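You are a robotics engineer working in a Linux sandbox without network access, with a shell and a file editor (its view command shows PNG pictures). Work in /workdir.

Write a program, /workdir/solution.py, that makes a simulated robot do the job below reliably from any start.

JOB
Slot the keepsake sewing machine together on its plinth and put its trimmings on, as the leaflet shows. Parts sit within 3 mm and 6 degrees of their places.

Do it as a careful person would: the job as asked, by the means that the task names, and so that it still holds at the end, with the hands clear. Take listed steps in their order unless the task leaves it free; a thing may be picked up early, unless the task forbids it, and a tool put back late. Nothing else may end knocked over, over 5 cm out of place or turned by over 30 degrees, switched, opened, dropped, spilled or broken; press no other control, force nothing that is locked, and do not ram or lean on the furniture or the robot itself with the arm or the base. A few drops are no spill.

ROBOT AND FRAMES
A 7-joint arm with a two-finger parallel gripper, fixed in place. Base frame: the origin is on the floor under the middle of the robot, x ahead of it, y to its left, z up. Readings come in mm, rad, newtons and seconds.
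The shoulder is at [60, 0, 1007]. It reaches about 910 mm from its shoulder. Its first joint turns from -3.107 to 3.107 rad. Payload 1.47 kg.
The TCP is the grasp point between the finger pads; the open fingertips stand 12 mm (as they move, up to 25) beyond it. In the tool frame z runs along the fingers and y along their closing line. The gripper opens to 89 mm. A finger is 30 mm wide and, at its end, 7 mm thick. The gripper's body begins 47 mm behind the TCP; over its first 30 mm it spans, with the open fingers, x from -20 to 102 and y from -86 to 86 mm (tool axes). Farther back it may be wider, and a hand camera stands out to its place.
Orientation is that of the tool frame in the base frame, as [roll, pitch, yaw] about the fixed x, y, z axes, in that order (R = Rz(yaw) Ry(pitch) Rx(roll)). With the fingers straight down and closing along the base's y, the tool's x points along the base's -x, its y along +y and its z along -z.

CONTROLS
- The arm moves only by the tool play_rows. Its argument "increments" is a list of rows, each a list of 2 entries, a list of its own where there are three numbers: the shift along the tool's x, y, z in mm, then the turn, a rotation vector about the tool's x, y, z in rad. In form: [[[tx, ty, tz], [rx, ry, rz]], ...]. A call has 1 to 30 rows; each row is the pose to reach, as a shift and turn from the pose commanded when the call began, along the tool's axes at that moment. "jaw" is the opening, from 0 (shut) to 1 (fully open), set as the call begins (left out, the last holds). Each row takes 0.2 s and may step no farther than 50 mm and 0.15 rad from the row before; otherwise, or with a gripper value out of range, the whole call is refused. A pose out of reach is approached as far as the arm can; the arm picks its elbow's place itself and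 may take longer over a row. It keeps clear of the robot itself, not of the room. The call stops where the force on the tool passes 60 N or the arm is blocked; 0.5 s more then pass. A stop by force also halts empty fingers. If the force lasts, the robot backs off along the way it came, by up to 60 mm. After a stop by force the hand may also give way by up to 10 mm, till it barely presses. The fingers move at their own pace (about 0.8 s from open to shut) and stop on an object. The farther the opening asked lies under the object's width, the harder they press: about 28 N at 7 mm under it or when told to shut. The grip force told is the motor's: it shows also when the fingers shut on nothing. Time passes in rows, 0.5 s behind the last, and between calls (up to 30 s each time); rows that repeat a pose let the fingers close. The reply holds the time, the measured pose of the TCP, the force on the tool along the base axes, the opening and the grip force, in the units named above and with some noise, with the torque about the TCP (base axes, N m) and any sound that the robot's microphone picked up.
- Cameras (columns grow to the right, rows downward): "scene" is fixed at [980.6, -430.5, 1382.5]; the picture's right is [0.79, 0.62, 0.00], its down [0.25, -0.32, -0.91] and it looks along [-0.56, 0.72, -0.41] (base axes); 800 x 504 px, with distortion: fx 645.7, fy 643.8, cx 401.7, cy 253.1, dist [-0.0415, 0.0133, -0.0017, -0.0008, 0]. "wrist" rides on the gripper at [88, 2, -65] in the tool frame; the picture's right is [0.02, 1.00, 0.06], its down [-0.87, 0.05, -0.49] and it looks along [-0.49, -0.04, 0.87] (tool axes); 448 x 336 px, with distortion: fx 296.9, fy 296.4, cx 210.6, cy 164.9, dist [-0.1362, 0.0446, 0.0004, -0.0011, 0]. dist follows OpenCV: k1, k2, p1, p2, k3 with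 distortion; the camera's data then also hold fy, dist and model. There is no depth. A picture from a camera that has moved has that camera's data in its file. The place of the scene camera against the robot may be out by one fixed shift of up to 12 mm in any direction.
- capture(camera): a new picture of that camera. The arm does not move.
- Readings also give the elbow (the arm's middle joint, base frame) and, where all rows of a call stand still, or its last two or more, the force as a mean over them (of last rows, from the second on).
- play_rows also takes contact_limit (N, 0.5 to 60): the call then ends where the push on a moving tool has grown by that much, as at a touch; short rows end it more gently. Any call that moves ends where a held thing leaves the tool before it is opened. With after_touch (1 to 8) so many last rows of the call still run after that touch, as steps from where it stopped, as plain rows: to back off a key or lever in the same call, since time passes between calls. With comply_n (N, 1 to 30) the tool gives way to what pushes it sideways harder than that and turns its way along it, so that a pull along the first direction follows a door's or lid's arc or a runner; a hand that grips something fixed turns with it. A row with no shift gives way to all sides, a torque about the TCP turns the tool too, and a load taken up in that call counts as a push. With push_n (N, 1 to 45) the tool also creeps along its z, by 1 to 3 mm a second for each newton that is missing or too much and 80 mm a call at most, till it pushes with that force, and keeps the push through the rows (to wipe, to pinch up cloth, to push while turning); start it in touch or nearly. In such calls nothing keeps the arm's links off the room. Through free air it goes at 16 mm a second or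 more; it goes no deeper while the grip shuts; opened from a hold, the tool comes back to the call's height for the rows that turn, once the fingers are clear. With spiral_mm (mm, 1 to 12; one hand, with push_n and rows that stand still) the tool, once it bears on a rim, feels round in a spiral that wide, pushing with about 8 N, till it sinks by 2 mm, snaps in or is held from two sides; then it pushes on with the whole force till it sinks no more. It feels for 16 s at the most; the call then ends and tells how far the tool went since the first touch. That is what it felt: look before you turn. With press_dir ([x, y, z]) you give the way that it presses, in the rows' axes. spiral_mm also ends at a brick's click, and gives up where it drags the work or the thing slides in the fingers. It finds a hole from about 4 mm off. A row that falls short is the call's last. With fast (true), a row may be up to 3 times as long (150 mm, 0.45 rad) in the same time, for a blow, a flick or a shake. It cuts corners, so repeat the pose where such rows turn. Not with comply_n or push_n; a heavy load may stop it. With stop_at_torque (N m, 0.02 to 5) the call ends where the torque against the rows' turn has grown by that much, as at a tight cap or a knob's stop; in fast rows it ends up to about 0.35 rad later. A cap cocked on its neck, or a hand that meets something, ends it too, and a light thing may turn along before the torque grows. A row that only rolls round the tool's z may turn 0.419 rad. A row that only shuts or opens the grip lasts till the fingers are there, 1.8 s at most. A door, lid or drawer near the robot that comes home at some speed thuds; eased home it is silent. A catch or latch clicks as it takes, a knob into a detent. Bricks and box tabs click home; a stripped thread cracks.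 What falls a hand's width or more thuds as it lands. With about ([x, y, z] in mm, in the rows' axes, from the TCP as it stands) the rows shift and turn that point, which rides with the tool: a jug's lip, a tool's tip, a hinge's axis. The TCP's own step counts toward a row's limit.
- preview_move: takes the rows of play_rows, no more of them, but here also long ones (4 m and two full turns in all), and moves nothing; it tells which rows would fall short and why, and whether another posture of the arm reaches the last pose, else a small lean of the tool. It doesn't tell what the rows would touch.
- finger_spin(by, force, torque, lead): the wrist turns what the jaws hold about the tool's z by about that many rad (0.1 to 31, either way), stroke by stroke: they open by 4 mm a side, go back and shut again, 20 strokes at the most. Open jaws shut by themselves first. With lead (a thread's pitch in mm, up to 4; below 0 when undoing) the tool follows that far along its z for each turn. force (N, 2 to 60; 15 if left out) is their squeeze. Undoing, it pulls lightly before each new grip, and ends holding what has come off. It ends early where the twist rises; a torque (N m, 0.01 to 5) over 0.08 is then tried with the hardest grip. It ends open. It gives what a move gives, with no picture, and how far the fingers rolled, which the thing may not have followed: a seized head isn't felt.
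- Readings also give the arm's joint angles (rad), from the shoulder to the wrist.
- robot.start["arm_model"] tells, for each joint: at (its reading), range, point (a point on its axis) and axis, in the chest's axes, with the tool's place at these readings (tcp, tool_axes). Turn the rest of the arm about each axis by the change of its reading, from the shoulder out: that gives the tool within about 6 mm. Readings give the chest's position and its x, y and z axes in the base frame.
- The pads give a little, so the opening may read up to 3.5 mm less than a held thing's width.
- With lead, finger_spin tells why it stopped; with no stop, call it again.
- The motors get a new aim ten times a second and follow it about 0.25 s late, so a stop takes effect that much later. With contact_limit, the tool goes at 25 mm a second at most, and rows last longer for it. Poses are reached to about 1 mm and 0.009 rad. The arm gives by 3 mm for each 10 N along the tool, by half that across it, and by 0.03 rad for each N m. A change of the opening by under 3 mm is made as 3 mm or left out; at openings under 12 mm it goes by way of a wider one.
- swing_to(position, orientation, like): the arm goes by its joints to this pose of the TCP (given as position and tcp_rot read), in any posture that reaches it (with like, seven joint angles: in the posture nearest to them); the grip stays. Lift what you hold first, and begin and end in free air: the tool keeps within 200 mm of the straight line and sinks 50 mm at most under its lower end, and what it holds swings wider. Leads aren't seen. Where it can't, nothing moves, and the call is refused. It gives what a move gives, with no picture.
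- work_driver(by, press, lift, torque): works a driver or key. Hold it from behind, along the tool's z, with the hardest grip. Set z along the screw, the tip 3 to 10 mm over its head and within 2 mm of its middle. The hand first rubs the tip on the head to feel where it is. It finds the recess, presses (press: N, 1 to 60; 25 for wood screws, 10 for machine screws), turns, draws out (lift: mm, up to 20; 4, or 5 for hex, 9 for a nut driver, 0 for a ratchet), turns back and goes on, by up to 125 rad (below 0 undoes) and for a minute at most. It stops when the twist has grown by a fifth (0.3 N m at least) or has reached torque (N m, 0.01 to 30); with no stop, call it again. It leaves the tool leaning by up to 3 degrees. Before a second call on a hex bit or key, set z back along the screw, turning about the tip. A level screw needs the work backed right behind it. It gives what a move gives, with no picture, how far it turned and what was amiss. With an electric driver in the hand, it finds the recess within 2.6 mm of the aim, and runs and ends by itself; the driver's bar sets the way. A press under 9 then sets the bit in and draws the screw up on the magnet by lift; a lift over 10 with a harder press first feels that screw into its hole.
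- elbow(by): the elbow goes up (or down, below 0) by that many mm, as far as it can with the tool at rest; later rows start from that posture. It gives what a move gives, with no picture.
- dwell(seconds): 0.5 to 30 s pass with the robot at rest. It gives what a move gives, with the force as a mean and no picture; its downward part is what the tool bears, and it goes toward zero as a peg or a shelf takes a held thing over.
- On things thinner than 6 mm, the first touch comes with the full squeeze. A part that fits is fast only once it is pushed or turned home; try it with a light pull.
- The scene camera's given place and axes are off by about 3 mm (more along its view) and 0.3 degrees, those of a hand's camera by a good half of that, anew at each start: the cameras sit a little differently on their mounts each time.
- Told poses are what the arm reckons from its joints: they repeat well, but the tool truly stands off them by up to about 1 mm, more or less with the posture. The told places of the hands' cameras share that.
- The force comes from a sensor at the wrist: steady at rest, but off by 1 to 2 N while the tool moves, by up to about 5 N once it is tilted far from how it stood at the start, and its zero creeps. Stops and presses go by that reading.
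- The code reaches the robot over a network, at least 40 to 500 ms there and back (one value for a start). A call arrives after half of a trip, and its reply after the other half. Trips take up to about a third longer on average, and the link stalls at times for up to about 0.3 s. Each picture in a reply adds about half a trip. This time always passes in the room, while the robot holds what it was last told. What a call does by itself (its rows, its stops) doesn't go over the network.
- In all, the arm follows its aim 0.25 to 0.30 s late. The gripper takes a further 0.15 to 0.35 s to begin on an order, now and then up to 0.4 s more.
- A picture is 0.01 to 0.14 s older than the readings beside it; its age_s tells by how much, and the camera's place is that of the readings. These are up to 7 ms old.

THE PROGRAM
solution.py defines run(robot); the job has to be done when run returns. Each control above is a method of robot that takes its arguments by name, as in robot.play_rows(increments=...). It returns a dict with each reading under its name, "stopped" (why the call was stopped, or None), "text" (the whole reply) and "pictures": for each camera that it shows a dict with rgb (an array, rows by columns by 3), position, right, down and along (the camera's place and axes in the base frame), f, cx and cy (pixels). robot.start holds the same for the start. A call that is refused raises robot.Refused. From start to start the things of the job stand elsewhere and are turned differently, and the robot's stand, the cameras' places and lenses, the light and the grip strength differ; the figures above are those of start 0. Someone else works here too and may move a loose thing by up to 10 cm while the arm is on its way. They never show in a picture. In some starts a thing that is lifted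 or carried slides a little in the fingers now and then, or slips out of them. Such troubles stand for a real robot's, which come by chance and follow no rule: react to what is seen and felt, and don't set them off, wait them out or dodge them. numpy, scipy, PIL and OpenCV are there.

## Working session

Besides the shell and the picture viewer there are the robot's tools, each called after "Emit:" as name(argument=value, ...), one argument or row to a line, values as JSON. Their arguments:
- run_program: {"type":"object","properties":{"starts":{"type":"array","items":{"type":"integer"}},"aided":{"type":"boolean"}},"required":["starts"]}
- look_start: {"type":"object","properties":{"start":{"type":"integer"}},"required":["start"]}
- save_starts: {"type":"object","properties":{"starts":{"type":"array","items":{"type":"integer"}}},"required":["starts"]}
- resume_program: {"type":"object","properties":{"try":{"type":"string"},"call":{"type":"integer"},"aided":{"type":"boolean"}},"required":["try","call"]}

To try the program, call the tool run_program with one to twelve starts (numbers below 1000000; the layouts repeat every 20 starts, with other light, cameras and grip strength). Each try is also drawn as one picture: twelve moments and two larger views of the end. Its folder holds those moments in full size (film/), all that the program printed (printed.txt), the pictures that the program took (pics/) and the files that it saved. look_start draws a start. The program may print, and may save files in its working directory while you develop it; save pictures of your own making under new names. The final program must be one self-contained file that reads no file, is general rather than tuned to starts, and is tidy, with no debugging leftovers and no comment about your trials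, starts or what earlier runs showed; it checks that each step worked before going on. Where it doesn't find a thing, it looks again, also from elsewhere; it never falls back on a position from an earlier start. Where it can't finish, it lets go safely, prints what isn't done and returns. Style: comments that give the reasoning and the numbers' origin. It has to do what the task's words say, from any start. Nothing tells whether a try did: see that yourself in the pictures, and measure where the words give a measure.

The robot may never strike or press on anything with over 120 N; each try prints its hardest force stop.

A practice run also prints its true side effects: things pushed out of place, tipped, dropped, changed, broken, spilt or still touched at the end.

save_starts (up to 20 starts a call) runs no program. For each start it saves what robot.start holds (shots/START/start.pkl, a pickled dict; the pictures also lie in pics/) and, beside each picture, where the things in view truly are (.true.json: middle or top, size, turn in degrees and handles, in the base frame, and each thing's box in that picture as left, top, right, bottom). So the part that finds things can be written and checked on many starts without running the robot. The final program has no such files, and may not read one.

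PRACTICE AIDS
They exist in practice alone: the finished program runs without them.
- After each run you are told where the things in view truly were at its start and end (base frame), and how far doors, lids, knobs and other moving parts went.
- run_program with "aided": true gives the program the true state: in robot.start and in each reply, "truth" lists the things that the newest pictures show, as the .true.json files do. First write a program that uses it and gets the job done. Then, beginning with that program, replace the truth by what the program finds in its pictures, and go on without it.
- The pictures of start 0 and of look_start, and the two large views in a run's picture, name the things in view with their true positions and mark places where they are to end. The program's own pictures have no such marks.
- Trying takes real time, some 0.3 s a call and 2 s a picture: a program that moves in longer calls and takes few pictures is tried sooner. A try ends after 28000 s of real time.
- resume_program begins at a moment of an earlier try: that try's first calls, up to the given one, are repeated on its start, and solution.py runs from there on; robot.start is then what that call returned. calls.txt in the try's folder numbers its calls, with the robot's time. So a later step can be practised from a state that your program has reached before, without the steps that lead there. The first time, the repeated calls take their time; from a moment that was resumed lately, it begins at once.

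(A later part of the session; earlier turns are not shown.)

```bash
cd /workdir && cat src/40_bench.py
```

```text
# ---------------------------------------------- the table and what stands on it

TABLE_HEIGHT = 740.0      # an ordinary table; only the first search begins there
FOUND = 0.22              # support of a true match; bare table or another thing gives under 0.15
SURE = 0.4                # support at which no better match is looked for
HEADROOM = 14.0           # kept over everything on the way
LITTER = 20.0             # height of small things that may stand unnoticed on the table
LEFTMOST = 1.75           # bearing beyond which the arm meets the robot's own post
TABLE_PLACES = [(-280, 20), (-250, -160), (200, -170), (260, 40)]      # with the plinth, they cover this kit's end of the table
DECK_OVER = np.pi - 0.66  # upside down, the deck rests on one edge and its pins: atan(18 / 23) short of half a turn


def lying(part):
    """The tilts in which a part comes to rest on a flat top."""
    if part.round:
        return [pose(turn=(0, angle, 0)) for angle in (0, np.pi / 2, np.pi)]
    angle = np.pi / 2 if part.kind.slots else DECK_OVER
    return [pose(turn=(way * angle, 0, 0)) for way in (0, 1, -1)]


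def leaning(part):
    """Tilts in steps of about 0.35 rad, for a part that leans on something."""
    return [pose(turn=(0, tilt, 0)) @ upright(yaw=spin) for tilt in np.linspace(0, np.pi, 11)
            for spin in np.linspace(0, 2 * np.pi / len(part.kind.twins), 1 + int(18 * np.sin(tilt) / len(part.kind.twins)), endpoint=False)]


def right_way_round(part, views, others):
    """Choose among the poses that share most of a match's outline: end for end or, if it is the wheel, spun anyhow."""
    solid, place = part.placed()[0]
    hub, step = (part.point(HUB), 0.15) if part.solids is WHEEL else (apply(place, solid.skin(3)).mean(axis=0), np.pi)
    fits = [best_fit([part.at(about(hub, angle * part.pose[:3, 1]) @ part.pose)], views, others, FREE) for angle in np.arange(0, 2 * np.pi, step)]
    if part.solids is DECK:       # a pose that hides its pins loses no support, so they are asked alone
        return max(fits, key=lambda fit: np.sum(evidence([Body("pins", DECK[1:], fit[0].pose, part.scale)], views, [fit[0], *others]) - 0.15))
    return max(fits, key=lambda fit: fit[1])


class Bench:
    """Knows where things are, keeps that up to date, and moves the hand about over them."""

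    def __init__(self, robot):
        self.robot, self.arm = robot, Arm(robot)
        self.cameras = {name: Camera(picture, name == "wrist") for name, picture in robot.start["pictures"].items()}
        self.level = TABLE_HEIGHT
        self.plinth = Body("plinth", PLINTH, scale=0.96, colour="wood")
        self.stand, self.rest = Body("parts stand", STAND, colour="teal"), Body("rest", REST, scale=0.93, colour="grey")
        self.leaflets, self.bare = [], None   # this kit's leaflet and its neighbour; the map of the bare table
        self.parts = [Part(*step) for step in STEPS]
        self.machine = [self.plinth]          # and the parts that sit in their places

    def things(self, *but):
        return [thing for thing in [self.plinth, self.stand, self.rest, *self.leaflets, *self.parts]
                if thing.pose is not None and thing not in but]

    def obstacles(self, *but):
        """A plate that has not been found may stand in any of its slots."""
        missing = [part for part in self.parts if part.pose is None]
        return self.things(*but) + [part.at(place) for part in missing for place in self.free_slots(part)]

    def view(self, name, picture):
        return View(self.cameras[name], picture, self.arm.hand(round(self.arm.gap)).at(self.arm.pose))

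    def look(self, name="wrist"):
        if name == "wrist":
            self.arm.settle()
        return self.view(name, self.robot.capture(camera=name)["pictures"][name])

    # ......................................................... getting about

    def terrain(self, *but):
        """A function that tells how far points must rise to keep their headroom, also sideways."""
        heights = np.full((800, 800), self.level + LITTER, np.float32)

        def cells(points):
            return tuple((points[:, :2] / CELL + 400.5).astype(int).clip(0, 799).T)

        for thing in self.obstacles(*but):
            skin = thing.skin()
            np.maximum.at(heights, cells(skin), skin[:, 2])
        heights = cv2.dilate(heights, cv2.getStructuringElement(cv2.MORPH_ELLIPSE, (9, 9))) + HEADROOM
        return lambda points: (heights[cells(points)] - points[:, 2]).max()

    def wall_room(self, points):
        """How far the points keep in front of the leaflet's back, some 8 mm behind which the wall begins."""
        return min((leaflet.scale * leaflet.high[1] - apply(inv(leaflet.pose), points)[:, 1].max()
                    for leaflet in self.leaflets[:1]), default=np.inf)

    def allowed(self, hand, points):
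        """The nearest pose that is within reach and keeps the points (tool frame) off the wall."""
        lack = HEADROOM - self.wall_room(apply(hand, points))
        return self.arm.within_reach(pose(-lack * self.leaflets[0].pose[:3, 1]) @ hand if lack > 0 else hand, 40)

    def way(self, target, turn, points, rise, low):
        """Poses that lead over the terrain to the target, with that turn about the vertical."""
        start = self.arm.pose
        course = [start] + [self.allowed(place, points) for place in self.arm.course(start, target, 10, turn, 0.06)]
        needed = np.array([place[2, 3] + rise(apply(place, points)) for place in course])
        lowest = min(start[2, 3], target[2, 3]) if low else [place[2, 3] for place in course]
        needed = np.maximum(ndimage.maximum_filter1d(needed, 3), lowest)
        needed[[0, -1]] = np.maximum(needed[[0, -1]], (start[2, 3], target[2, 3]))
        needed = np.minimum(np.maximum.accumulate(needed), np.maximum.accumulate(needed[::-1])[::-1])
        return [raised(place, height - place[2, 3]) for place, height in zip(course, needed)]

    def aloft(self, hand):
        """The hand turned as it is, with its middle above the leaflet's height and half way from the robot to the wall."""
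        middle = apply(hand, (0, 0, -130))
        return pose(apply(upright(*self.arm.shoulder[:2], self.level, min(self.arm.bearing(middle), LEFTMOST)), (380, 0, 420)) - middle) @ hand

    def travel(self, target, load=None):
        """Take the hand, and the part in it, to the target or as low over it as is free all round.

        A part is never carried higher than need be.  The hand turns the long way round where the joints call for it.
        """
        arm, rise = self.arm, self.terrain(load)
        points = arm.skin(round(arm.gap))
        if load:
            points = np.vstack([points, apply(inv(arm.pose), load.skin())])

        def cross(end, most_overrun=np.inf):
            turn = wrap(yaw_of(end) - yaw_of(arm.pose))
            way = self.way(end, turn, points, rise, bool(load))
            if arm.overrun(way):
                way = min([way] + [self.way(end, turn + extra, points, rise, bool(load)) for extra in (-2 * np.pi, 2 * np.pi)], key=arm.overrun)
            there = False
            with suppress(OutOfReach):
                if arm.overrun(way) < most_overrun:
                    arm.go(way, 20 if load else 35)
                    there = True
            arm.lift_elbow(not load and rise(apply(arm.pose, points)) < -70)
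            return there

        if (cross(target, 0.4) or cross(target, 0.1)) and (load or not arm.flipped):
            return
        # Only another posture helps.  The change may swing the hand by 200 mm, so it is made high up.
        cross(self.aloft(arm.pose))
        if rise(apply(arm.pose, points)) < -70:
            arm.swing(self.aloft(target), self.allowed(target, points))
        if not cross(target):
            raise OutOfReach("the arm fell short")

    def viewpoint(self, point, heading, distance, lean=0.0):
        """The hand's pose that sets its camera on the point, from `heading` off the arm's bearing."""
        hand = hand_pose((0, 0, 0), self.arm.bearing(point) + heading, lean)
        hand[:3, 3] = point - apply(hand @ self.arm.mount, (0, -0.1 * distance, distance))      # above the fingers in the picture
        return hand

    def hidden(self, thing, hand):
        """The share of a thing that others hide from the camera, with the hand at that pose."""
        skin, eye = thing.skin(max(6, round(thing.radius / 8))), (hand @ self.arm.mount)[:3, 3]
        screens = [self.arm.hand(round(self.arm.gap)).at(hand), *self.things(thing)]
        return np.any([screen.hides(skin, eye, -0.3) for screen in screens], axis=0).mean()

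    def look_from(self, place):
        with suppress(OutOfReach):       # a picture from nearby will do
            self.travel(place)
        return self.look()

    def look_round(self, thing, count, distance=200):
        """Pictures of a thing from the free sides on which least of it is hidden."""
        arm, rise, options = self.arm, self.terrain(), []
        points = arm.skin(round(arm.gap))
        for heading, lean in itertools.product(np.linspace(-2.5, 2.5, 11), (0.45, 0.1, -0.25, -0.6)):
            hand = self.viewpoint(thing.middle, heading, distance, lean)
            aim = unit((hand @ arm.mount)[:3, 3] - thing.middle)
            hand = self.allowed(pose(aim * max(0, rise(apply(hand, points)))) @ hand, points)
            hand = raised(hand, max(0, rise(apply(hand, points))))
            if (angles := arm.joints_for(hand)) is not None:
                eye = (hand @ arm.mount)[:3, 3]
                side = unit(eye - thing.middle)
                # A thing leaves the picture 0.4 rad off the aim; flat views show the table poorly.
                cost = 3 * self.hidden(thing, hand) + norm(eye - thing.middle) / 150 + 10 * max(0, norm(side - aim) - 0.2) + 2 * max(0, 0.75 - side[2])
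                options.append((cost + arm.strain(hand), hand, side, angles[6]))
        views = []
        for _ in range(count):
            _, hand, side, _ = min(options, key=lambda option: option[0] + 0.12 * abs(option[3] - arm.state["joint angles"][6]))
            views.append(self.look_from(hand))
            options = [(cost + 4 * max(0, 0.7 - norm(other - side)), place, other, roll) for cost, place, other, roll in options]
        return views

    def overviews(self, places, count=1):
        """So many pictures from high up of each place on the table, given as (x, y) from the middle of the leaflet's foot."""
        patches = [Body("patch", STAND, self.leaflets[0].frame(x, y, BOARD / 2), 0.6) for x, y in places]
        return [view for patch in patches for view in self.look_round(patch, count, 360)]

    # ......................................................... the first look

    def survey(self):
        """Find everything, and measure the kit's scale, the table's height and the cameras' errors."""
        plinth, wrist, scene = self.plinth, self.cameras["wrist"], self.cameras["scene"]
        views = self.find_plinth()
        # Seen from all sides, the plinth shows up the camera's error.  At 260 mm the fingers clear the stand's plates.
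        close = [self.viewpoint(plinth.middle, heading, 260, lean) for heading, lean in ((2.2, 0), (0.8, -0.4), (-0.8, -0.4), (-2.2, 0))]
        views += [self.look_from(raised(hand, max(0, self.level + 150 - hand[2, 3]))) for hand in close]
        views += self.overviews(TABLE_PLACES[1:])
        for reach in (10, 4):
            refine([plinth], views, [], UNSURE, 0.03, {wrist: (2, 2, 3, 0.004, 0.004, 0.004)}, reach)
        plinth.pose = upright(*plinth.pose[:3, 3], yaw_of(plinth.pose))
        self.level = plinth.lowest
        self.find_leaflets(views)
        self.map_table(views)
        for thing in [self.stand, *self.parts]:
            thing.scale = plinth.scale
        self.find_stand(views)
        self.find_standing([*self.parts, self.rest], views)
        # The sides are alike.  The nearer one goes first, since the hand may have to lean over its slot for the other.
        sides = [part for part in self.things() if part.solids is SIDE]
        for side, place in zip(sides, sorted((side.pose for side in sides), key=lambda place: self.arm.radius(place[:3, 3]))):
            side.pose = place

        overview = self.look("scene")
        shifts = np.array(list(itertools.product(np.arange(-20, 21, 2), np.arange(-20, 21, 2), [0]))) @ overview.pose[:3, :3].T
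        scene.fix = pose((plinth.middle - best_shift(plinth, [overview], shifts, 4)[1].middle) @ overview.pose[:3, :3])
        refine(self.things(*self.leaflets, self.rest), [overview], [], FIXED, 0, {scene: (5, 5, 10, 0.006, 0.006, 0.006)})

    def find_plinth(self):
        """Sweep the camera over each place where the first pictures show wood, till plinth and leaflet are seen."""
        arm, plinth, top = self.arm, self.plinth, [TABLE_HEIGHT + BOARD]
        first = [self.view(*picture) for picture in self.robot.start["pictures"].items()]
        for spot, heading in itertools.product(blobs(plinth, first, [], arm.shoulder, 800, top, 3), (2.0, -2.0)):
            bearings = np.minimum(arm.bearing(spot) + np.array([0.65, 0.25, -0.15, -0.55]), LEFTMOST)
            arc_points = [apply(upright(*arm.shoulder[:2], TABLE_HEIGHT, bearing), (530, 0, 0)) for bearing in bearings]      # at mid reach
            views = [self.look_from(self.viewpoint(point, heading, 400)) for point in arc_points]
            found, share = search(plinth, views, [], blobs(plinth, views, [], spot, 400, top, 2), ONE_WAY, UNSURE)
            if share > 1.5 * FOUND:
                plinth.pose, self.level = found.pose, found.lowest
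                self.find_leaflets(views)
                if self.leaflets:
                    return views
        raise Setback("the plinth and its leaflet are nowhere to be seen")

    def find_leaflets(self, views):
        """The leaflet marks out the table and the wall, and serves as a white card."""
        if leaflet := find_leaflet(views, self.level, self.plinth.middle, self.arm.bearing(self.plinth.middle)):
            # Another kit's leaflet stands roughly in line on its left, from where the table between them ends.
            gap = leaflet.point([[(x, 60, 0) for x in np.arange(-250, -420, -CELL)]])
            bare = ndimage.median_filter(overhead(views, "table", gap)[0].max(axis=0)[0], 3) > 0.5
            end = -250 - CELL * np.cumprod(bare).sum()
            self.leaflets = [leaflet, Body("leaflet", LEAFLET, leaflet.frame(end - 215, -15, 0), 1.1)]
            paper = paper_tint(leaflet, views)
            for camera in self.cameras.values():
                camera.paper = paper

    def find_stand(self, views):
        """The teal sides give the grey stand away, and tell its back."""
        stand, others = self.stand, self.things()
        most = FOUND
        for teal in blobs(stand, views, others, self.plinth.middle, 500, [self.level + 60], 2):
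            found, share = search(stand, views, others, around(teal), ONE_WAY, FLAT, self.level)
            if share > most:
                stand.pose, most = self.rested(found) @ TWO_WAYS[int(apply(inv(found.pose), teal)[1] < 0)], share

    def map_table(self, views):
        points = grid((*self.plinth.middle[:2], self.level), 480)
        self.bare = points, overhead(views, "table", points)[0].max(axis=0) > 0.7

    def table(self):
        """Where the map has table, bare or with things on it."""
        points, bare = self.bare
        table = ndimage.distance_transform_edt(ndimage.distance_transform_edt(~bare) < 12) >= 12       # closes bites up to the deck's size
        for board in {self.plinth, self.stand} & {*self.things()}:
            table |= board.surrounds(points.reshape(-1, 3), 10).reshape(table.shape)
        return ndimage.binary_fill_holes(table)

    def table_share(self, spots, width=75):
        """How much of a square round each spot is table."""
        points, bare = self.bare
        column, row = np.rint((spots - points[0, 0])[:, :2] / CELL).astype(int).clip(0, len(bare) - 1).T
        return ndimage.uniform_filter(self.table().astype(float), round(width / CELL))[row, column]

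    def strangers(self, thing):
        """Places where something unknown, no wider than the thing, covers the table; first those nearest to the plinth."""
        points, bare = self.bare
        covered = self.table() & ~bare
        for other in self.things(thing):
            covered[covered] = other.distance(points[covered]) > 8
        depth = CELL * ndimage.distance_transform_edt(covered)
        patches, count = ndimage.label(covered)
        middles = ndimage.maximum_position(depth, patches, range(1, count + 1))
        return sorted((points[cell] + 10 * UP for cell in middles if 1.5 * CELL < depth[cell] < thing.radius),
                      key=lambda spot: norm(spot - self.plinth.middle))

    def credit(self, found, share, views, others):
        """What a match's support is worth, given where it lies."""
        if not share:
            return 0
        skin, height = found.skin(), found.lowest - self.level
        gap = min([height] + [other.distance(skin).min() for other in others if other not in self.leaflets])
        if height < -4 or gap > 4:       # it is sunk or it floats, unless something unnoticed bears it
            share *= 0.7 * (0 < height < LITTER)
        if found.round and self.table_share(skin, CELL).mean() < 0.7:       # beyond the table, corners of other things mimic small parts
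            share *= 0.5
        shown = max(view.sees(found.skin(6), others).mean() for view in views)
        return share * min(1, 3 * shown)       # a few edges can fit by chance

    def free_slots(self, part):
        places = [self.stand.frame(*slot) @ way for slot in part.kind.slots for way in TWO_WAYS if self.stand.pose is not None]
        return [place for place in places if all(norm(other.pose[:3, 3] - place[:3, 3]) > 20 for other in self.things(part))]

    def standing_matches(self, thing, views):
        """Matches for a plate in the stand's slots, or for a small thing on the table, the likeliest first."""
        others = self.things()
        if thing is not self.rest and thing.kind.slots:
            yield best_fit([thing.at(place) for place in self.free_slots(thing)], views, others, FLAT)
            return
        spots = blobs(thing, views, others, self.plinth.middle, 450, [self.level + 15], 60)
        # A part may stand at the table's edge; for the rest, that grey edge itself would pass.
        spots = spots[self.table_share(spots) > (0.6 if thing is self.rest else 0.1)][:16]
        for spot in [*spots, *self.strangers(thing)]:       # from straight above, a spool shows none of its thread
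            if thing is self.rest:            # it lies on either side, and has a size of its own
                yield search(thing, views, others, [spot], [np.eye(4), ON_EDGE], FLAT, self.level, growth=0.08)
            elif thing.solids is DECK:        # it may lean on the rest
                yield search(thing, views, others, [spot], ONE_WAY, FREE)
            else:
                yield search(thing, views, others, [spot], ONE_WAY, FLAT, self.level)

    def find_standing(self, things, views):
        for thing in sorted(things, key=lambda thing: thing.colour == "silver"):       # the rest's end would pass for the thimble
            best, most = None, FOUND
            for found, share in self.standing_matches(thing, views):
                if (credit := self.credit(found, share, views, self.things())) > most:
                    best, most = found, credit
                if most > SURE:
                    break
            if best:
                thing.pose, thing.scale = self.rested(best), best.scale

    # ......................................................... keeping track

    def rested(self, thing):
        """The thing's pose, laid true where it all but lies flat on the table or a board."""
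        axis = np.abs(thing.pose[2, :3]).argmax()
        turn = np.cross(thing.pose[:3, axis] * np.sign(thing.pose[2, axis]), UP)
        if norm(turn) * thing.radius > 4.5:       # more than the pictures can mistake a rim's height by
            return thing.pose
        flat = thing.at(about(thing.middle, turn) @ thing.pose)
        gap = min((level - flat.lowest for level in (self.level, self.plinth.pose[2, 3])), key=abs)
        return raised(flat.pose, gap) if abs(gap) < 2.5 else thing.pose

    def track(self, thing, views):
        """Correct a thing's pose from new pictures; False if it is not there."""
        tries = [([0], FLAT if tilt_of(thing.pose) < 0.03 else FREE)]
        if thing in self.parts and thing.kind.slots:       # a plate can be knocked aslant in its slot
            tries.append(([-0.06, 0.06, -0.12, 0.12], (2, 2, 1, 0.03, 0.06, 0.02)))
        for angles, leeway in tries:
            guesses = [thing.at(thing.pose @ pose(turn=(angle, 0, 0))) for angle in angles]
            found, share = best_fit(guesses, views, self.things(thing), leeway)
            if share > FOUND:
                thing.pose = found.pose if leeway is FLAT else self.rested(found)
                return True
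        return False

    def track_machine(self, views):
        """The plinth is loose and gives way a little at each part; False if it is not there."""
        twins, others = [body.at(body.pose) for body in self.machine], self.things(*self.machine)
        refine(twins, views, others, (5, 5, 0.3, 0, 0, 0.1), reach=10)
        there = support(twins, views, others) > FOUND
        if there:
            self.move_machine(twins[0].pose)
        return there

    def move_machine(self, place):
        motion = place @ inv(self.plinth.pose)
        for body in self.machine:
            body.pose = motion @ body.pose

    def find_machine(self, views):
        """Look for the plinth and what is on it, as one thing, round where it was."""
        plinth, others = self.plinth, self.things(*self.machine)
        solids = PLINTH + [solid.moved(upright(*part.seat)) for part in self.machine[1:] for solid in part.solids]
        whole = Body("machine", solids, plinth.pose, plinth.scale)
        found, share = search(whole, views, others, around(whole.middle), ONE_WAY, FLAT, self.level)
        if share < FOUND:
            raise Setback("the plinth is nowhere to be seen")
        self.move_machine(found.pose)

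    def track_stand(self, views):
        """Follow the stand, and the plates in it, also if it has been shoved."""
        stand, before = self.stand, self.stand.pose
        plates = [thing for thing in self.things(stand) if tilt_of(thing.pose) < 0.15 and stand.distance(thing.skin()).min() < -3]
        if not self.track(stand, views):
            found, share = search(stand, views, self.things(stand, *plates), around(stand.middle), ONE_WAY, FLAT, self.level)
            if share > FOUND:
                stand.pose = self.rested(found) @ TWO_WAYS[int(found.pose[:3, 0] @ before[:3, 0] < 0)]
        for plate in plates:
            plate.pose = stand.pose @ inv(before) @ plate.pose

    def take_stock(self, sides):
        """After a surprise: look over the whole table again, from so many sides.  Returns the pictures."""
        self.arm.set_gap(WIDEST)
        views = self.overviews(TABLE_PLACES, sides) + self.look_round(self.plinth, 2, 330)
        self.map_table(views)
        if not self.track_machine(views):
            self.find_machine(views)
        if self.stand.pose is None:
            self.find_stand(views)
        else:
            self.track_stand(views)
        loose = [thing for thing in [*self.parts, self.rest] if thing not in self.machine]
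        for thing in loose:
            if thing.pose is not None and not self.track(thing, views):
                thing.pose = None
        self.find_standing([thing for thing in loose if thing.pose is None], views)
        return views

    def clearings(self, part):
        """Bare places on the table; first those that are roomy, near the part and within easy reach."""
        points, bare = self.bare
        bare = bare.copy()
        for thing in self.things(part):
            for height in (8, 40):
                bare[bare] = thing.distance(points[bare] + height * UP) > 2
        room = ndimage.distance_transform_edt(np.pad(bare, 1))[1:-1, 1:-1] * CELL
        merit = np.minimum(room, part.radius + 45) - 0.03 * norm(points - part.middle, axis=2) - 0.1 * abs(self.arm.radius(points) - 500)
        for _ in range(6):
            spot = points.reshape(-1, 3)[merit.argmax()]
            merit[norm(points - spot, axis=2) < 40] = -np.inf
            yield spot

    def identify(self, part, views, centre):
        """The best match for a part that lies anyhow round a place: (the part there, its support)."""
        others, top = self.things(part), self.plinth.pose[2, 3]
        best, most = best_fit([part.at(place) for place in [self.plinth.frame(*part.seat), *self.free_slots(part)]], views, others, FLAT)
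        spots = blobs(part, views, others, centre, 100, self.level + np.arange(5, 130, 8), 12)
        for (tilts, level), spot in itertools.product([(lying(part), self.level), (lying(part), top), (leaning(part), None)],
                                                      [*spots[self.table_share(spots, 30) > 0.3], centre][:3]):
            if most < 1.2 * SURE:
                found, share = search(part, views, others, [spot], tilts, FREE, level)
                if share > FOUND / 2:
                    found, share = right_way_round(found, views, others)
                best, most = max((best, most), (found, self.credit(found, share, views, others)), key=lambda match: match[1])
        return best, most

    def hunt(self, part, near, overviews):
        """Look closely for a part at the places given, then wherever the overviews show its colour.  Returns the pictures of it."""
        spots, best = [np.r_[spot[:2], self.level + BOARD] for spot in near], (FOUND, None, None)
        if overviews:
            coloured = blobs(part, overviews, self.things(part), self.plinth.middle, 480, self.level + np.arange(5, 130, 12), 40)
            rise = self.terrain(*self.leaflets)
            coloured = [spot for spot in coloured[self.table_share(coloured) > 0.1] if rise(spot[None]) > -part.radius][:6]
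            spots += sorted(coloured, key=lambda spot: norm(spot - spots[-1])) + self.strangers(part)[:3]
        while spots and best[0] < 0.8 * SURE:
            part.pose = pose(spots[0])            # to be kept clear of meanwhile
            views = self.look_round(part, 3, 190 + part.radius)
            found, share = self.identify(part, views, spots[0])
            best = max(best, (share, found, views), key=lambda match: match[0])
            spots = [spot for spot in spots if norm((spot - spots[0])[:2]) > 50]
        part.pose = best[1] and self.rested(best[1])
        if part.pose is None:
            raise Setback(f"the {part.name} is nowhere to be seen")
        return best[2]
```

```bash
cd /workdir && cat dev/harness.py; cat dev/odd.sh; ls runs | tail -12; grep -n -i "deck" runs/026_start117/dbg.txt | head -20
```

```text
# ===== development harness (not part of the final program) =====
import pickle, time, traceback, types
_f=open('dbg.txt','w'); _log=[]; _truth={}; _t0=time.time(); _run=run; _job=[]; _events=[]
np.set_printoptions(precision=2,suppress=True,linewidth=200)
def dbg(*a): print(*a,file=_f,flush=True)
_KEY={'side':'machine side','yellow spool':'yellow mini','purple spool':'purple mini','rest':'grey rest','leaflet':'keepsake'}
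class _Robot:
    def __init__(s,r): s.r=r; s.start=r.start; s.Refused=r.Refused; s.last=r.start; _log.append(('start',r.start))
    def __getattr__(s,n):
        def call(**k):
            rep=getattr(s.r,n)(**k)
            if n=='capture': _log.append(('p%d'%len(_log),{**s.last,**rep})); _moved(rep)
            else:
                s.last=rep
                odd=[l for l in rep['text'].split('\n') if l.startswith(('heard','out of reach'))]
                if n=='swing_to' or odd or rep['stopped'] and 'as was asked' not in rep['stopped']: dbg('     !',n,odd,rep['stopped'],'z=%.0f'%rep['position'][2])
            return rep
        return call
def _moved(rep):
    for t in rep.get('truth',[]):
        n=t['name']
        if 'side' in n or _cur and _KEY.get(_cur[0],_cur[0]) in n: _truth[n]=t['centre']; continue
        if n in _truth and norm(np.subtract(_truth[n],t['centre']))>2.5: dbg('     TRUTH moved',n,np.subtract(t['centre'],_truth[n]),'tilt',t['tilt']); _truth[n]=t['centre']
        _truth.setdefault(n,t['centre'])
_cur=[]
def _err(b,back=1):
    ts=[t for _,r in _log[-back:] for t in r.get('truth',[]) if _KEY.get(b.name,b.name) in t['name']]
    if b.pose is None: return 'NONE'
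    if not ts: return '@%s t%.0f'%(b.middle.round(),np.degrees(tilt_of(b.pose)))
    t=min(ts[::-1],key=lambda t:norm(t['centre']-b.middle)); return 'err%s t%.0f/%d'%((b.middle-t['centre']).round(1),np.degrees(tilt_of(b.pose)),t['tilt'])
def _snap(tag,**k):
    b=_job[0].bench
    _events.append(dict(tag=tag,n=len(_log),level=b.level,scale=b.plinth.scale,fix={n:c.fix for n,c in b.cameras.items()},held=_job[0].held,state={k:v for k,v in b.arm.state.items() if k!='pictures'},
        poses=[t.pose for t in [b.plinth,b.stand,b.rest]+b.parts],leaflets=[(l.pose,l.scale) for l in b.leaflets],paper=b.cameras['wrist'].paper,rest=b.rest.scale,bare=b.bare and (b.bare[0][0,0],np.packbits(b.bare[1])) if tag in ('transfer','hunt') else None,built=[b.parts.index(p) for p in b.machine[1:]],**k))
def _wrap(cls,name,after=None):
    old=getattr(cls,name)
    def new(s,*a,**k):
        b=_job[0].bench; t=time.time()
        _snap(name,args=[b.parts.index(x) if isinstance(x,Part) and x in b.parts else [v.n for v in x] if isinstance(x,list) and x and isinstance(x[0],View) else tuple(x) if isinstance(x,Grip) else x if isinstance(x,np.ndarray) else None for x in a])
        e=len(_events)-1; r=old(s,*a,**k)
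        if after: dbg('  [e%d p%d] %s'%(e,len(_log)-1,name),*after(s,r,*a),*(['(%.0fs)'%(time.time()-t)] if time.time()-t>8 else []))
        return r
    setattr(cls,name,new)
_view=Bench.view
def _v(s,*a): v=_view(s,*a); v.n=len(_log)-1; return v
Bench.view=_v
_sup=[]; _support=support; _best=best_fit; _fits=[]
def support(*a): r=_support(*a); _sup.append(round(float(r),2)); return r
def best_fit(*a,**k): r=_best(*a,**k); _fits.append((r[0],round(float(r[1]),2))); return r
def _rel(a,b): d=b@inv(a); return np.r_[(b-a)[:3,3],np.degrees(turn_of(d))].round(1)
_wrap(Bench,'survey',lambda s,r:['level %.1f scale %.3f'%(s.level,s.plinth.scale),[f[1] for f in _fits if f[1]>.2],_err(s.leaflets[0],99)]+['\n      %s %s'%(b.name,_err(b,99)) for b in [s.plinth,s.stand,s.rest]+s.parts])
_wrap(Bench,'track',lambda s,r,t,v:[t.name,r,_fits[-1][1],_err(t,len(v))])
_wrap(Bench,'track_machine',lambda s,r,v:[r,_sup[-1],_rel(_events[-1]['poses'][0],s.plinth.pose)[[0,1,2,5]],_err(s.plinth,len(v))])
_wrap(Bench,'find_machine',lambda s,r,v:[_fits[-1][1],_err(s.plinth,len(v))])
_wrap(Bench,'hunt',lambda s,r,p,near,v:[p.name,_err(p,3)])
_wrap(Bench,'identify',lambda s,r,p,v,c:[p.name,c.round(),'%.2f'%r[1],[f[1] for f in _fits[-4:]],r[0] and _err(r[0],3)])
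_wrap(Bench,'take_stock',lambda s,r,n:['lost:']+[t.name for t in [s.stand,s.rest]+s.parts if t.pose is None])
_wrap(Planner,'transfer',lambda s,r,t,*a:[s.part.name,'->',t.base.name]+([None] if r is None else ['cost %.1f w%.0f open%d lean %.2f room %.1f'%(r[0].cost,r[0].width,r[0].opening,np.pi-tilt_of(r[1]@r[0].pose),s.room(r[1]@r[0].pose,r[0].opening))]))
_wrap(Job,'pick',lambda s,r,p,g:['gap',s.arm.gap])
_wrap(Job,'check_hold',lambda s,r,p,v:['SLID' if _events[-1]['held'] is not s.held else '',[f[1] for f in _fits[-2:]],_rel(_events[-1]['held'],inv(s.arm.pose)@_fits[-1][0].pose)[[0,1,2,4]],_err(p,len(v))])
_wrap(Job,'sits',lambda s,r,p,v:[r,_fits[-1][1],_rel(p.pose,_fits[-1][0].pose),_err(p,len(v))])
_feel=Arm.feel; _fl=[]
def _f2(s,t,way,force):
    r=_feel(s,t,way,force); _fl.append((round(float(r)-4,1),np.round(s.state['ft_force']).astype(int).tolist()))
    if force in(3,4,5) and r>1.2: dbg('     feel',force,'short %.1f'%r,s.state['ft_force'])
    return r
Arm.feel=_f2
_press=Job.press
def _p2(s,home,*a):
    _fl.clear(); r=_press(s,home,*a); dbg('     press %.1f'%r,*_fl); return r
Job.press=_p2
_fit=Job.fit
def _fit2(s,p): _cur[:]=[p.name]; dbg('==',p.name,'t=%.0f real=%.0f'%(s.arm.state['time_s'],time.time()-_t0),np.round(s.arm.state['joint angles'],1)); return _fit(s,p)
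Job.fit=_fit2
def _sb(s,*a): Exception.__init__(s,*a); dbg('  SETBACK',*a)
Setback.__init__=_sb
_init=Job.__init__
def _i(s,r): _job.append(s); _init(s,r)
Job.__init__=_i
def run(robot):
    r=_Robot(robot)
    try:
        _run(r)
        b=_job[0].bench; dbg('END t=%.0f real=%.0f built %d'%(b.arm.state['time_s'],time.time()-_t0,len(b.machine)-1))
    except Exception: dbg('CRASH',traceback.format_exc()); raise
    finally: pickle.dump(_log,open('log.pkl','wb')); pickle.dump(_events,open('events.pkl','wb'))
#!/bin/bash
# odd.sh RUN: the lines of dbg.txt that are not routine
grep -v "^      [a-z].* err\[\|track_machine True\|check_hold  \|pick gap\| track .* True\|! elbow\|sits True\|press -\?[01]\.[0-9] \|-> plinth cost [012]\." /workdir/runs/$1/dbg.txt | awk '/^==/{h=$0;next} {if(h)print h; h=""; print}' | cut -c1-${2:-170}
024_start112
024_start113
025_start106
025_start108
026_start114
026_start115
026_start116
026_start117
026_start118
026_start119
026_start126
026_start128
9:      spool deck err[ 0.5 -0.1 -2. ] t0/0 
59:== spool deck t=284 real=364 [ 0.9  0.5  0.1  1.5 -0.   1.1  0.3]
60:  [e37 p44] transfer spool deck -> plinth cost 0.0 w33 open43 lean 0.00 room 4.0
61:  [e39 p46] track spool deck True 0.65 err[ 0.6 -0.3 -1.3] t0/0
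73:  [e47 p57] identify spool deck [544. 271. 753.] 0.75 [0.0, 0.75, 0.75, 0.82] err[-0.3 -0.2 -0.4] t0/0
74:  [e46 p57] hunt spool deck err[-0.3 -0.2 -2. ] t0/0 (10s)
75:  [e48 p57] transfer spool deck -> plinth cost 0.0 w33 open43 lean 0.00 room 4.0
76:  [e50 p59] track spool deck True 0.72 err[-0.6 -0.5 -1.2] t0/0
88:  [e58 p70] identify spool deck [544. 271. 753.] 0.73 [0.0, 0.73, 0.73, 0.79] err[-0.3  0.1 -0.3] t0/0
89:  [e57 p70] hunt spool deck err[-0.3  0.1 -2. ] t0/0 (10s)
90:  [e59 p70] transfer spool deck -> plinth cost 0.0 w33 open43 lean 0.00 room 4.0
91:  [e61 p72] track spool deck True 0.72 err[-0.6 -0.6 -1.7] t0/0
103:  [e69 p83] identify spool deck [544. 271. 753.] 0.73 [0.0, 0.73, 0.73, 0.79] err[ 0.3  0.2 -0.6] t0/0
104:  [e68 p83] hunt spool deck err[ 0.3  0.2 -2. ] t0/0 (11s)
105:  [e70 p83] transfer spool deck -> plinth cost 0.0 w33 open43 lean 0.00 room 4.0
106:  [e72 p85] track spool deck True 0.72 err[ 0.  -0.2 -1.2] t0/0
118:  [e80 p96] identify spool deck [544. 271. 753.] 0.74 [0.0, 0.74, 0.74, 0.81] err[-0.2  0.3 -0.5] t0/0
119:  [e79 p96] hunt spool deck err[-0.2  0.3 -2. ] t0/0 (9s)
120:  [e81 p96] transfer spool deck -> plinth cost 0.0 w33 open43 lean 0.00 room 4.0
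121:  [e83 p98] track spool deck True 0.73 err[-0.6  0.1 -1.3] t0/0
```

```bash
cd /workdir && sed -n 55,76p runs/026_start117/dbg.txt; echo; grep -n "" runs/026_start117/calls.txt | sed -n 1,3p | cut -c1-400; grep -n '"contact_limit": 18\|contact_limit=18\|18' runs/026_start117/calls.txt | grep -i contact | head -5 | cut -c1-900
```

```text
  [e34 p42] track_machine True 0.63 [ 0.1  0.1 -0.2  0. ] err[-0.3  0.1 -1.3] t0/0
     press 0.0 (0.2, [0, -1, 0])
  [e36 p44] track_machine True 0.57 [-0.1  0.1 -0.3  0. ] err[-0.4  0.2 -1.6] t0/0
  [e35 p44] sits True 0.4 [ 0.5 -0.1 -0.  -0.2 -0.7 -0.1] err[-0.6 -0.3 -1.3] t0/0
== spool deck t=284 real=364 [ 0.9  0.5  0.1  1.5 -0.   1.1  0.3]
  [e37 p44] transfer spool deck -> plinth cost 0.0 w33 open43 lean 0.00 room 4.0
  [e39 p46] track spool deck True 0.65 err[ 0.6 -0.3 -1.3] t0/0
  [e38 p46] pick gap 32.7 (12s)
  [e40 p48] check_hold  [0.5, 0.5] [-0.4 -0.2  0.3 -0.5] err[-0.8 -0.7 -1.7] t0/1
  [e41 p48] track_machine True 0.62 [ 0.  -0.1  0.  -0.1] err[-0.4  0.2 -1.6] t0/0
  [e42 p50] check_hold  [0.56, 0.56] [-0.6 -0.1  0.4 -0. ] err[-0.2 -0.4 -1.8] t0/1
  [e43 p50] track_machine True 0.61 [-0.2 -0.1  0.   0. ] err[-0.5  0.1 -1.6] t0/0
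     press -0.1 (0.2, [0, 0, 0])
  SETBACK the arm fell short
  SETBACK the arm fell short
  [e44 p52] check_hold  [0.52, 0.55] [-1.1  0.1  1.1 -1.2] err[-0.5 -0.7 -0.9] t0/1
  [e45 p54] check_hold  [0.54, 0.59] [-0.9  0.   0.8 -1.3] err[-0.2 -0.6 -1.3] t0/1
     press 0.7 (0.7, [0, 0, 0])
  [e47 p57] identify spool deck [544. 271. 753.] 0.75 [0.0, 0.75, 0.75, 0.82] err[-0.3 -0.2 -0.4] t0/0
  [e46 p57] hunt spool deck err[-0.3 -0.2 -2. ] t0/0 (10s)
  [e48 p57] transfer spool deck -> plinth cost 0.0 w33 open43 lean 0.00 room 4.0
  [e50 p59] track spool deck True 0.72 err[-0.6 -0.5 -1.2] t0/0

1:1 3.4 s play_rows
2:2 4.8 s dwell
3:3 5.1 s capture
```

```bash
cd /workdir && dev/odd.sh 026_start119 | head -90
```

```text
  [e0 p12] survey level 739.1 scale 0.956 [0.48, 0.64, 0.61, 0.39, 0.24, 0.24, 0.42, 0.32, 0.47, 0.41, 0.27, 0.27, 0.31, 0.31, 0.41, 0.38, 0.38, 0.26, 0.28] err[ 1.7 -0. 
== side t=44 real=181 [ 0.5  0.8 -0.5  0.9  0.4  1.4  2.2]
     press 7.8 (7.9, [0, -1, 0]) (7.9, [0, 0, 0])
     press 7.4 (8.1, [0, -1, 1]) (7.5, [0, 0, 0]) (7.4, [0, -1, 0])
     press -2.2 (7.1, [0, 0, 0]) (-2.2, [0, 0, 1])
== side t=129 real=248 [ 0.9  0.5 -0.2  1.7  0.1  1.   1.5]
     press 7.8 (7.2, [0, -1, 0]) (7.9, [0, 0, 2])
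     press 6.6 (6.6, [0, -1, 0]) (6.6, [0, 0, 0])
     press -2.0 (5.8, [0, 0, 1]) (-1.9, [1, 0, 1])
== hand wheel t=221 real=376 [ 0.8  0.4  0.1  1.7 -0.   1.   0.1]
     press 3.0 (3.3, [0, 0, 1]) (3.4, [0, 0, 1])
     press 3.5 (3.1, [0, 0, 1]) (3.4, [1, 0, 1])
     press 20.0 (20.4, [0, 0, 1]) (20.1, [0, 0, 1])
     press 3.0 (3.2, [0, -1, 1]) (3.3, [0, 0, 2])
  SETBACK the arm fell short
     ! play_rows [] stopped in row 11: the held thing left the tool; the commanded pose is now the measured one z=898
  SETBACK stopped in row 11: the held thing left the tool; the commanded pose is now the measured one
     TRUTH moved slotted plinth [-6. 10.  0.] tilt 0
     TRUTH moved pink head plate [-9.  6.  0.] tilt 0
  [e49 p62] take_stock lost: hand wheel (19s)
  [e60 p65] identify hand wheel [384. 452. 755.] 0.48 [0.38, 0.41, 0.48, 0.48] err[ 0.2 -1.5 -0.5] t90/90 (18s)
  [e59 p65] hunt hand wheel err[ 0.2 -1.5  0.4] t90/90 (32s)
  [e61 p65] transfer hand wheel -> plinth None
  [e62 p65] transfer hand wheel -> parts stand None
  [e63 p65] transfer hand wheel -> table cost 6.4 w46 open56 lean 0.00 room 1.4
     feel 3 short 3.1 [0.2, 0.1, 0.1]
  [e66 p69] check_hold SLID [0.23, 0.18] [-2.4 -0.2  1.2 -8.5] err[-0.8 -2.8  2.9] t90/90
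     press 3.5 (3.6, [0, 0, 0]) (3.5, [0, 0, 1])
  [e69 p74] identify hand wheel [508. 227. 755.] 0.55 [0.49, 0.55, 0.55, 0.55] err[ 0.3 -0.1 -0.2] t88/90
  [e68 p74] hunt hand wheel err[ 0.3 -0.1 -0. ] t90/90 (11s)
  [e70 p74] transfer hand wheel -> plinth cost 7.3 w50 open60 lean 0.79 room 1.9
     feel 3 short 4.5 [-0.7, -0.4, 0.7]
     press 8.2 (8.6, [0, 0, 1]) (8.3, [0, 0, 2])
     press 8.1 (8.3, [1, 0, 1]) (8.2, [1, 0, 2])
  [e79 p84] check_hold SLID [0.31, 0.27] [-3.  -0.8  1.3 -0.4] err[-1.9  3.1  0.8] t0/1
     press 8.9 (8.9, [1, 0, 1]) (8.9, [1, 0, 2])
  [e81 p86] check_hold SLID [0.37, 0.6] [ 3.  -1.  -2.3 -7.2] err[2.6 0.3 0.3] t7/1
== spool deck t=489 real=739 [0.2 0.8 0.3 1.3 0.4 1.4 1. ]
  SETBACK the arm fell short
  SETBACK the arm fell short
  [e93 p98] check_hold SLID [0.41, 0.45] [-3.   0.   1.5 -3.4] err[0.6 1.3 1.8] t0/1
  [e95 p101] identify spool deck [508. 227. 755.] 0.73 [0.0, 0.73, 0.73, 0.8] err[-0.3 -0.   0. ] t0/0
  [e94 p101] hunt spool deck err[-0.3 -0.   0.6] t0/0 (11s)
  SETBACK the arm fell short
  SETBACK the arm fell short
  [e104 p111] check_hold SLID [0.38, 0.44] [-3.1  0.   2.  -4. ] err[-1.  -0.9 -1.7] t4/1
     press -2.3 (-2.1, [0, 0, 1])
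  [e106 p114] identify spool deck [508. 227. 755.] 0.74 [0.14, 0.74, 0.74, 0.78] err[ 0.1  0.1 -0.1] t0/0
  [e105 p114] hunt spool deck err[0.1 0.1 0.6] t0/0 (10s)
  SETBACK the arm fell short
  SETBACK the arm fell short
  [e114 p122] check_hold SLID [0.38, 0.42] [-2.1 -0.   0.3 -2.7] err[0.9 1.4 1.6] t0/1
  [e117 p127] identify spool deck [508. 227. 755.] 0.74 [0.0, 0.74, 0.74, 0.81] err[-0.3 -0.4 -0.1] t0/0
  [e116 p127] hunt spool deck err[-0.3 -0.4  0.6] t0/0 (11s)
  SETBACK the arm fell short
  SETBACK the arm fell short
  [e128 p140] identify spool deck [508. 227. 755.] 0.76 [0.0, 0.76, 0.76, 0.82] err[-0.5  0.3 -0.2] t0/0
  [e127 p140] hunt spool deck err[-0.5  0.3  0.6] t0/0 (12s)
  SETBACK the arm fell short
  SETBACK the arm fell short
  [e136 p148] check_hold SLID [0.38, 0.41] [-2.1  0.   0.4 -2.6] err[0.7 0.6 1.6] t0/1
  [e139 p153] identify spool deck [508. 227. 755.] 0.74 [0.0, 0.74, 0.74, 0.81] err[ 0.2 -0.5 -0. ] t0/0
  [e138 p153] hunt spool deck err[ 0.2 -0.5  0.6] t0/0 (12s)
  SETBACK the arm fell short
  SETBACK the arm fell short
  [e148 p163] check_hold SLID [0.4, 0.45] [-2.3  0.   1.2 -2.9] err[-0.2 -0.6 -1.2] t3/1
  [e150 p166] identify spool deck [508. 227. 755.] 0.74 [0.0, 0.74, 0.74, 0.76] err[-0.5  0.4  0.5] t0/0
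  [e149 p166] hunt spool deck err[-0.5  0.4  0.6] t0/0 (9s)
== thimble t=988 real=1212 [ 0.3  0.5  0.6  1.7 -0.3  1.1 -1.8]
     press -2.3 (-2.2, [0, 1, 0])
== heart sign t=1087 real=1302 [ 0.3  0.4  0.7  2.2 -0.5  0.6 -2.5]
     press 10.3 (10.6, [0, 0, 0]) (10.3, [0, 1, 1])
  [e203 p214] check_hold SLID [0.32, 0.42] [-2.4 -0.  -0.9 -7.5] err[ 0.3 -0.1  1.2] t7/7
     press 9.0 (9.4, [0, 0, 0]) (9.0, [0, 0, 0])
     press 9.3 (9.5, [0, 0, 2]) (9.3, [0, 1, 0])
  [e207 p218] check_hold SLID [0.22, 0.45] [ -2.6  -0.   -3.7 -15.9] err[-0.1  0.2  1.9] t16/16
     press 10.7 (10.8, [0, 0, 1]) (10.7, [0, 0, 1])
     press 8.8 (9.8, [0, 0, 0]) (8.7, [0, 0, 0]) (8.8, [1, -1, 2])
  [e211 p222] check_hold SLID [0.36, 0.43] [ 2.6 -0.  -3.9 -3.6] err[0.5 0.3 6.2] t4/4
     press 14.3 (13.9, [0, 0, 0]) (14.3, [0, -1, 1])
     press 14.9 (15.1, [0, 0, 1]) (14.4, [0, 0, 1]) (14.9, [0, -1, 2])
     press 4.8 (13.5, [0, 0, 0]) (12.8, [0, 1, 0]) (4.9, [0, 0, 2]) (4.8, [0, 1, 1])
     TRUTH moved slotted plinth [-3.  1.  0.] tilt 0
     TRUTH moved pink head plate [-3.  0.  0.] tilt 0
     TRUTH moved pink pincushion [-3.  1.  0.] tilt 0
     press 15.1 (14.3, [1, 0, 1]) (15.1, [1, 0, 2])
     TRUTH moved hand wheel [-3.  0.  0.] tilt 0
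     TRUTH moved yellow miniature spool [-3.  0.  0.] tilt 0
     TRUTH moved purple miniature spool [-3. -1.  0.] tilt 0
     TRUTH moved silver thimble [-3.  1.  0.] tilt 0
```

```bash
cd /workdir && dev/odd.sh 026_start119 | sed -n 91,170p; ls runs/026_start117; grep -n "" runs/026_start117/calls.txt | awk '$2>284 && $2<325' | cut -d: -f2 | tr '\n' ';'
```

```text
     press 14.5 (14.8, [0, 1, 0]) (14.4, [0, 0, 0]) (14.5, [1, -1, 1])
     TRUTH moved spool deck [-3.  0.  0.] tilt 0
  [e221 p232] check_hold SLID [0.51, 0.56] [-0.1 -0.1 -2.1 -6.2] err[ 0.2 -0.5  7.3] t6/6
     press 16.0 (15.8, [2, 0, 2]) (16.1, [1, -2, 1])
  [e223 p234] check_hold SLID [0.5, 0.57] [ 0.8 -0.1 -1.  -1.2] err[-1.2 -0.5 10.6] t1/2
     press 17.4 (17.8, [0, 1, 0]) (17.5, [0, 0, 0])
     press 18.4 (18.4, [0, 0, 1]) (18.4, [0, 0, 1])
     press 17.4 (17.4, [1, 1, 1]) (17.4, [1, 1, 1])
  [e229 p240] check_hold SLID [0.26, 0.55] [-3.1 -0.  -0.7 -9.2] err[-0.9 -0.1  7.1] t10/10
     press 15.6 (15.4, [0, 0, 0]) (15.6, [0, 0, 1])
     press 14.3 (14.1, [1, 0, 1]) (13.2, [1, -1, 1]) (14.3, [1, -1, 2])
     TRUTH moved slotted plinth [-3.  0.  0.] tilt 0
     TRUTH moved hand wheel [-3.  0.  0.] tilt 0
     TRUTH moved silver thimble [-3.  0.  0.] tilt 0
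     press 15.5 (15.4, [0, 1, 0]) (15.5, [0, 1, 0])
     press 15.1 (15.4, [0, 1, 1]) (15.1, [0, 1, 0])
     press 14.8 (14.8, [0, 0, 0]) (14.3, [0, 1, 0]) (14.8, [0, 0, 1])
  [e239 p250] check_hold SLID [0.51, 0.53] [-0.8 -0.   1.  -1. ] err[-1.8 -1.3  8.9] t0/2
     press 17.9 (18.1, [0, 1, 1]) (17.9, [1, 1, 0])
  [e241 p252] check_hold SLID [0.4, 0.53] [-2.8 -0.   1.6 -1.8] err[-1.1 -1.1  6.1] t2/3
     press 5.5 (5.2, [-1, 0, 1]) (5.5, [1, 0, 0])
     TRUTH moved pink pincushion [-3.  1.  0.] tilt 0
     press 5.6 (5.4, [0, 0, 0]) (5.6, [0, 0, 1])
     press 5.1 (13.8, [0, 0, 0]) (5.4, [0, 0, 2]) (5.1, [0, 0, 0])
     TRUTH moved grey parts stand [0. 3. 0.] tilt 0
     press 5.7 (5.5, [0, 0, 1]) (5.7, [0, 0, 1])
     press 5.8 (14.3, [0, 0, 0]) (5.5, [0, 1, 0]) (5.8, [0, 0, 1])
  [e253 p264] check_hold SLID [0.55, 0.55] [ 2.6 -0.1 -2.7  0.2] err[-2.  -0.9  8.2] t1/1
     press 17.5 (17.5, [0, 1, 0]) (17.5, [0, 0, 0])
     press 8.6 (8.3, [0, 0, 1]) (8.6, [0, 0, 1])
     TRUTH moved grey parts stand [-1.  3.  0.] tilt 0
     press 8.2 (7.9, [0, 1, 0]) (8.2, [0, 0, 1])
     press 8.5 (8.5, [0, 0, 0]) (8.5, [0, 0, 1])
     TRUTH moved grey parts stand [1. 3. 0.] tilt 0
     press 8.2 (8.3, [0, 0, 0]) (8.2, [0, 0, 0])
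     press 17.4 (17.4, [0, 0, 0]) (17.4, [0, 0, 0])
     press 8.4 (8.3, [0, 0, 1]) (8.4, [0, 0, 1])
     TRUTH moved grey parts stand [-2.  3.  0.] tilt 0
     press 17.6 (17.4, [0, 0, 1]) (17.6, [0, 0, 0])
     press 17.2 (17.0, [0, 0, 0]) (17.2, [0, 0, 0])
     press 8.7 (8.3, [0, 0, 0]) (8.7, [0, 0, 1])
     press 17.1 (17.3, [0, 1, 0]) (17.1, [0, 1, 0])
     press 8.4 (8.6, [0, 0, 0]) (8.5, [0, 0, 1])
     press 17.5 (17.8, [0, 0, 1]) (17.5, [0, 0, 0])
     press 16.2 (15.5, [0, 0, 0]) (16.2, [0, 0, 0])
     press 8.3 (16.2, [0, 0, 0]) (8.5, [0, 0, 1]) (8.3, [0, 0, 1])
     TRUTH moved grey parts stand [0. 3. 0.] tilt 0
     press 16.8 (16.9, [0, 1, 0]) (16.8, [0, 0, 1])
     press 8.3 (8.2, [0, 1, 0]) (8.3, [1, 2, 1])
     ! swing_to [] None z=1030
  [e290 p303] identify heart sign [505. 233. 755.] 0.69 [0.0, 0.69, 0.69, 0.31] err[-0.4 -0.4 -0.8] t89/90
  [e289 p303] hunt heart sign err[-0.4 -0.4 -0. ] t90/90 (13s)
  [e291 p303] transfer heart sign -> plinth None
  [e292 p303] transfer heart sign -> parts stand None
  [e293 p303] transfer heart sign -> table cost 4.0 w52 open62 lean 0.00 room 2.5
     feel 3 short 2.8 [0.1, 0.2, 0.6]
  [e296 p307] check_hold SLID [0.54, 0.54] [ 0.4 -0.  -2.2  0.2] err[ 1.1 -0.4  1.8] t90/90
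  [e299 p312] identify heart sign [505. 233. 755.] 0.69 [0.05, 0.69, 0.69, 0.3] err[ 0.2  0.6 -0.6] t91/90
  [e298 p312] hunt heart sign err[ 0.2  0.6 -0. ] t90/90
  [e300 p312] transfer heart sign -> plinth None
  [e301 p312] transfer heart sign -> parts stand None
  [e302 p312] transfer heart sign -> table cost 4.0 w52 open62 lean 0.00 room 2.5
     feel 3 short 2.8 [0.3, 0.2, 0.5]
  [e308 p321] identify heart sign [505. 233. 755.] 0.68 [0.05, 0.68, 0.68, 0.3] err[-0.1  0.  -0.5] t91/90
  [e307 p321] hunt heart sign err[-0.1  0.  -0. ] t90/90
  [e309 p321] transfer heart sign -> plinth None
  [e310 p321] transfer heart sign -> parts stand None
  [e311 p321] transfer heart sign -> table cost 4.0 w52 open62 lean 0.00 room 2.5
     feel 3 short 2.9 [-0.1, -0.2, 0.7]
  [e314 p325] check_hold SLID [0.52, 0.52] [ 0.3 -0.  -2.3 -0. ] err[ 1.6 -0.1  1.6] t90/90
     press 2.0 (2.1, [0, 0, 0]) (2.0, [1, 0, 1])
  [e317 p330] identify heart sign [505. 233. 755.] 0.68 [0.06, 0.68, 0.68, 0.3] err[-0.2  0.2 -0.7] t91/90
  [e316 p330] hunt heart sign err[-0.2  0.2 -0. ] t90/90
  [e318 p330] transfer heart sign -> plinth None
  [e319 p330] transfer heart sign -> parts stand None
  [e320 p330] transfer heart sign -> table cost 4.0 w52 open62 lean 0.00 room 2.5
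     feel 3 short 2.7 [0.2, 0.1, 0.6]
  [e326 p339] identify heart sign [505. 233. 755.] 0.69 [0.05, 0.69, 0.69, 0.3] err[ 0.1  0.4 -0.6] t91/90
  [e325 p339] hunt heart sign err[ 0.1  0.4 -0. ] t90/90
  [e327 p339] transfer heart sign -> plinth None
calls.txt
dbg.txt
events.pkl
film
film.png
log.pkl
pics
printed.txt
solution.py
147 284.3 s dwell;148 284.6 s capture;149 285.2 s capture;150 289.4 s play_rows;151 290.8 s dwell;152 291.1 s capture;153 293.0 s play_rows;154 294.3 s play_rows;155 295.4 s play_rows;156 296.8 s dwell;157 297.1 s capture;158 298.7 s play_rows;159 301.9 s play_rows;160 303.9 s play_rows;161 305.6 s play_rows;162 310.6 s play_rows;163 311.9 s dwell;164 312.3 s capture;165 312.9 s capture;166 315.7 s play_rows;167 317.1 s dwell;168 317.4 s capture;169 318.0 s capture;170 320.5 s play_rows;171 322.6 s play_rows;172 323.7 s play_rows;
```

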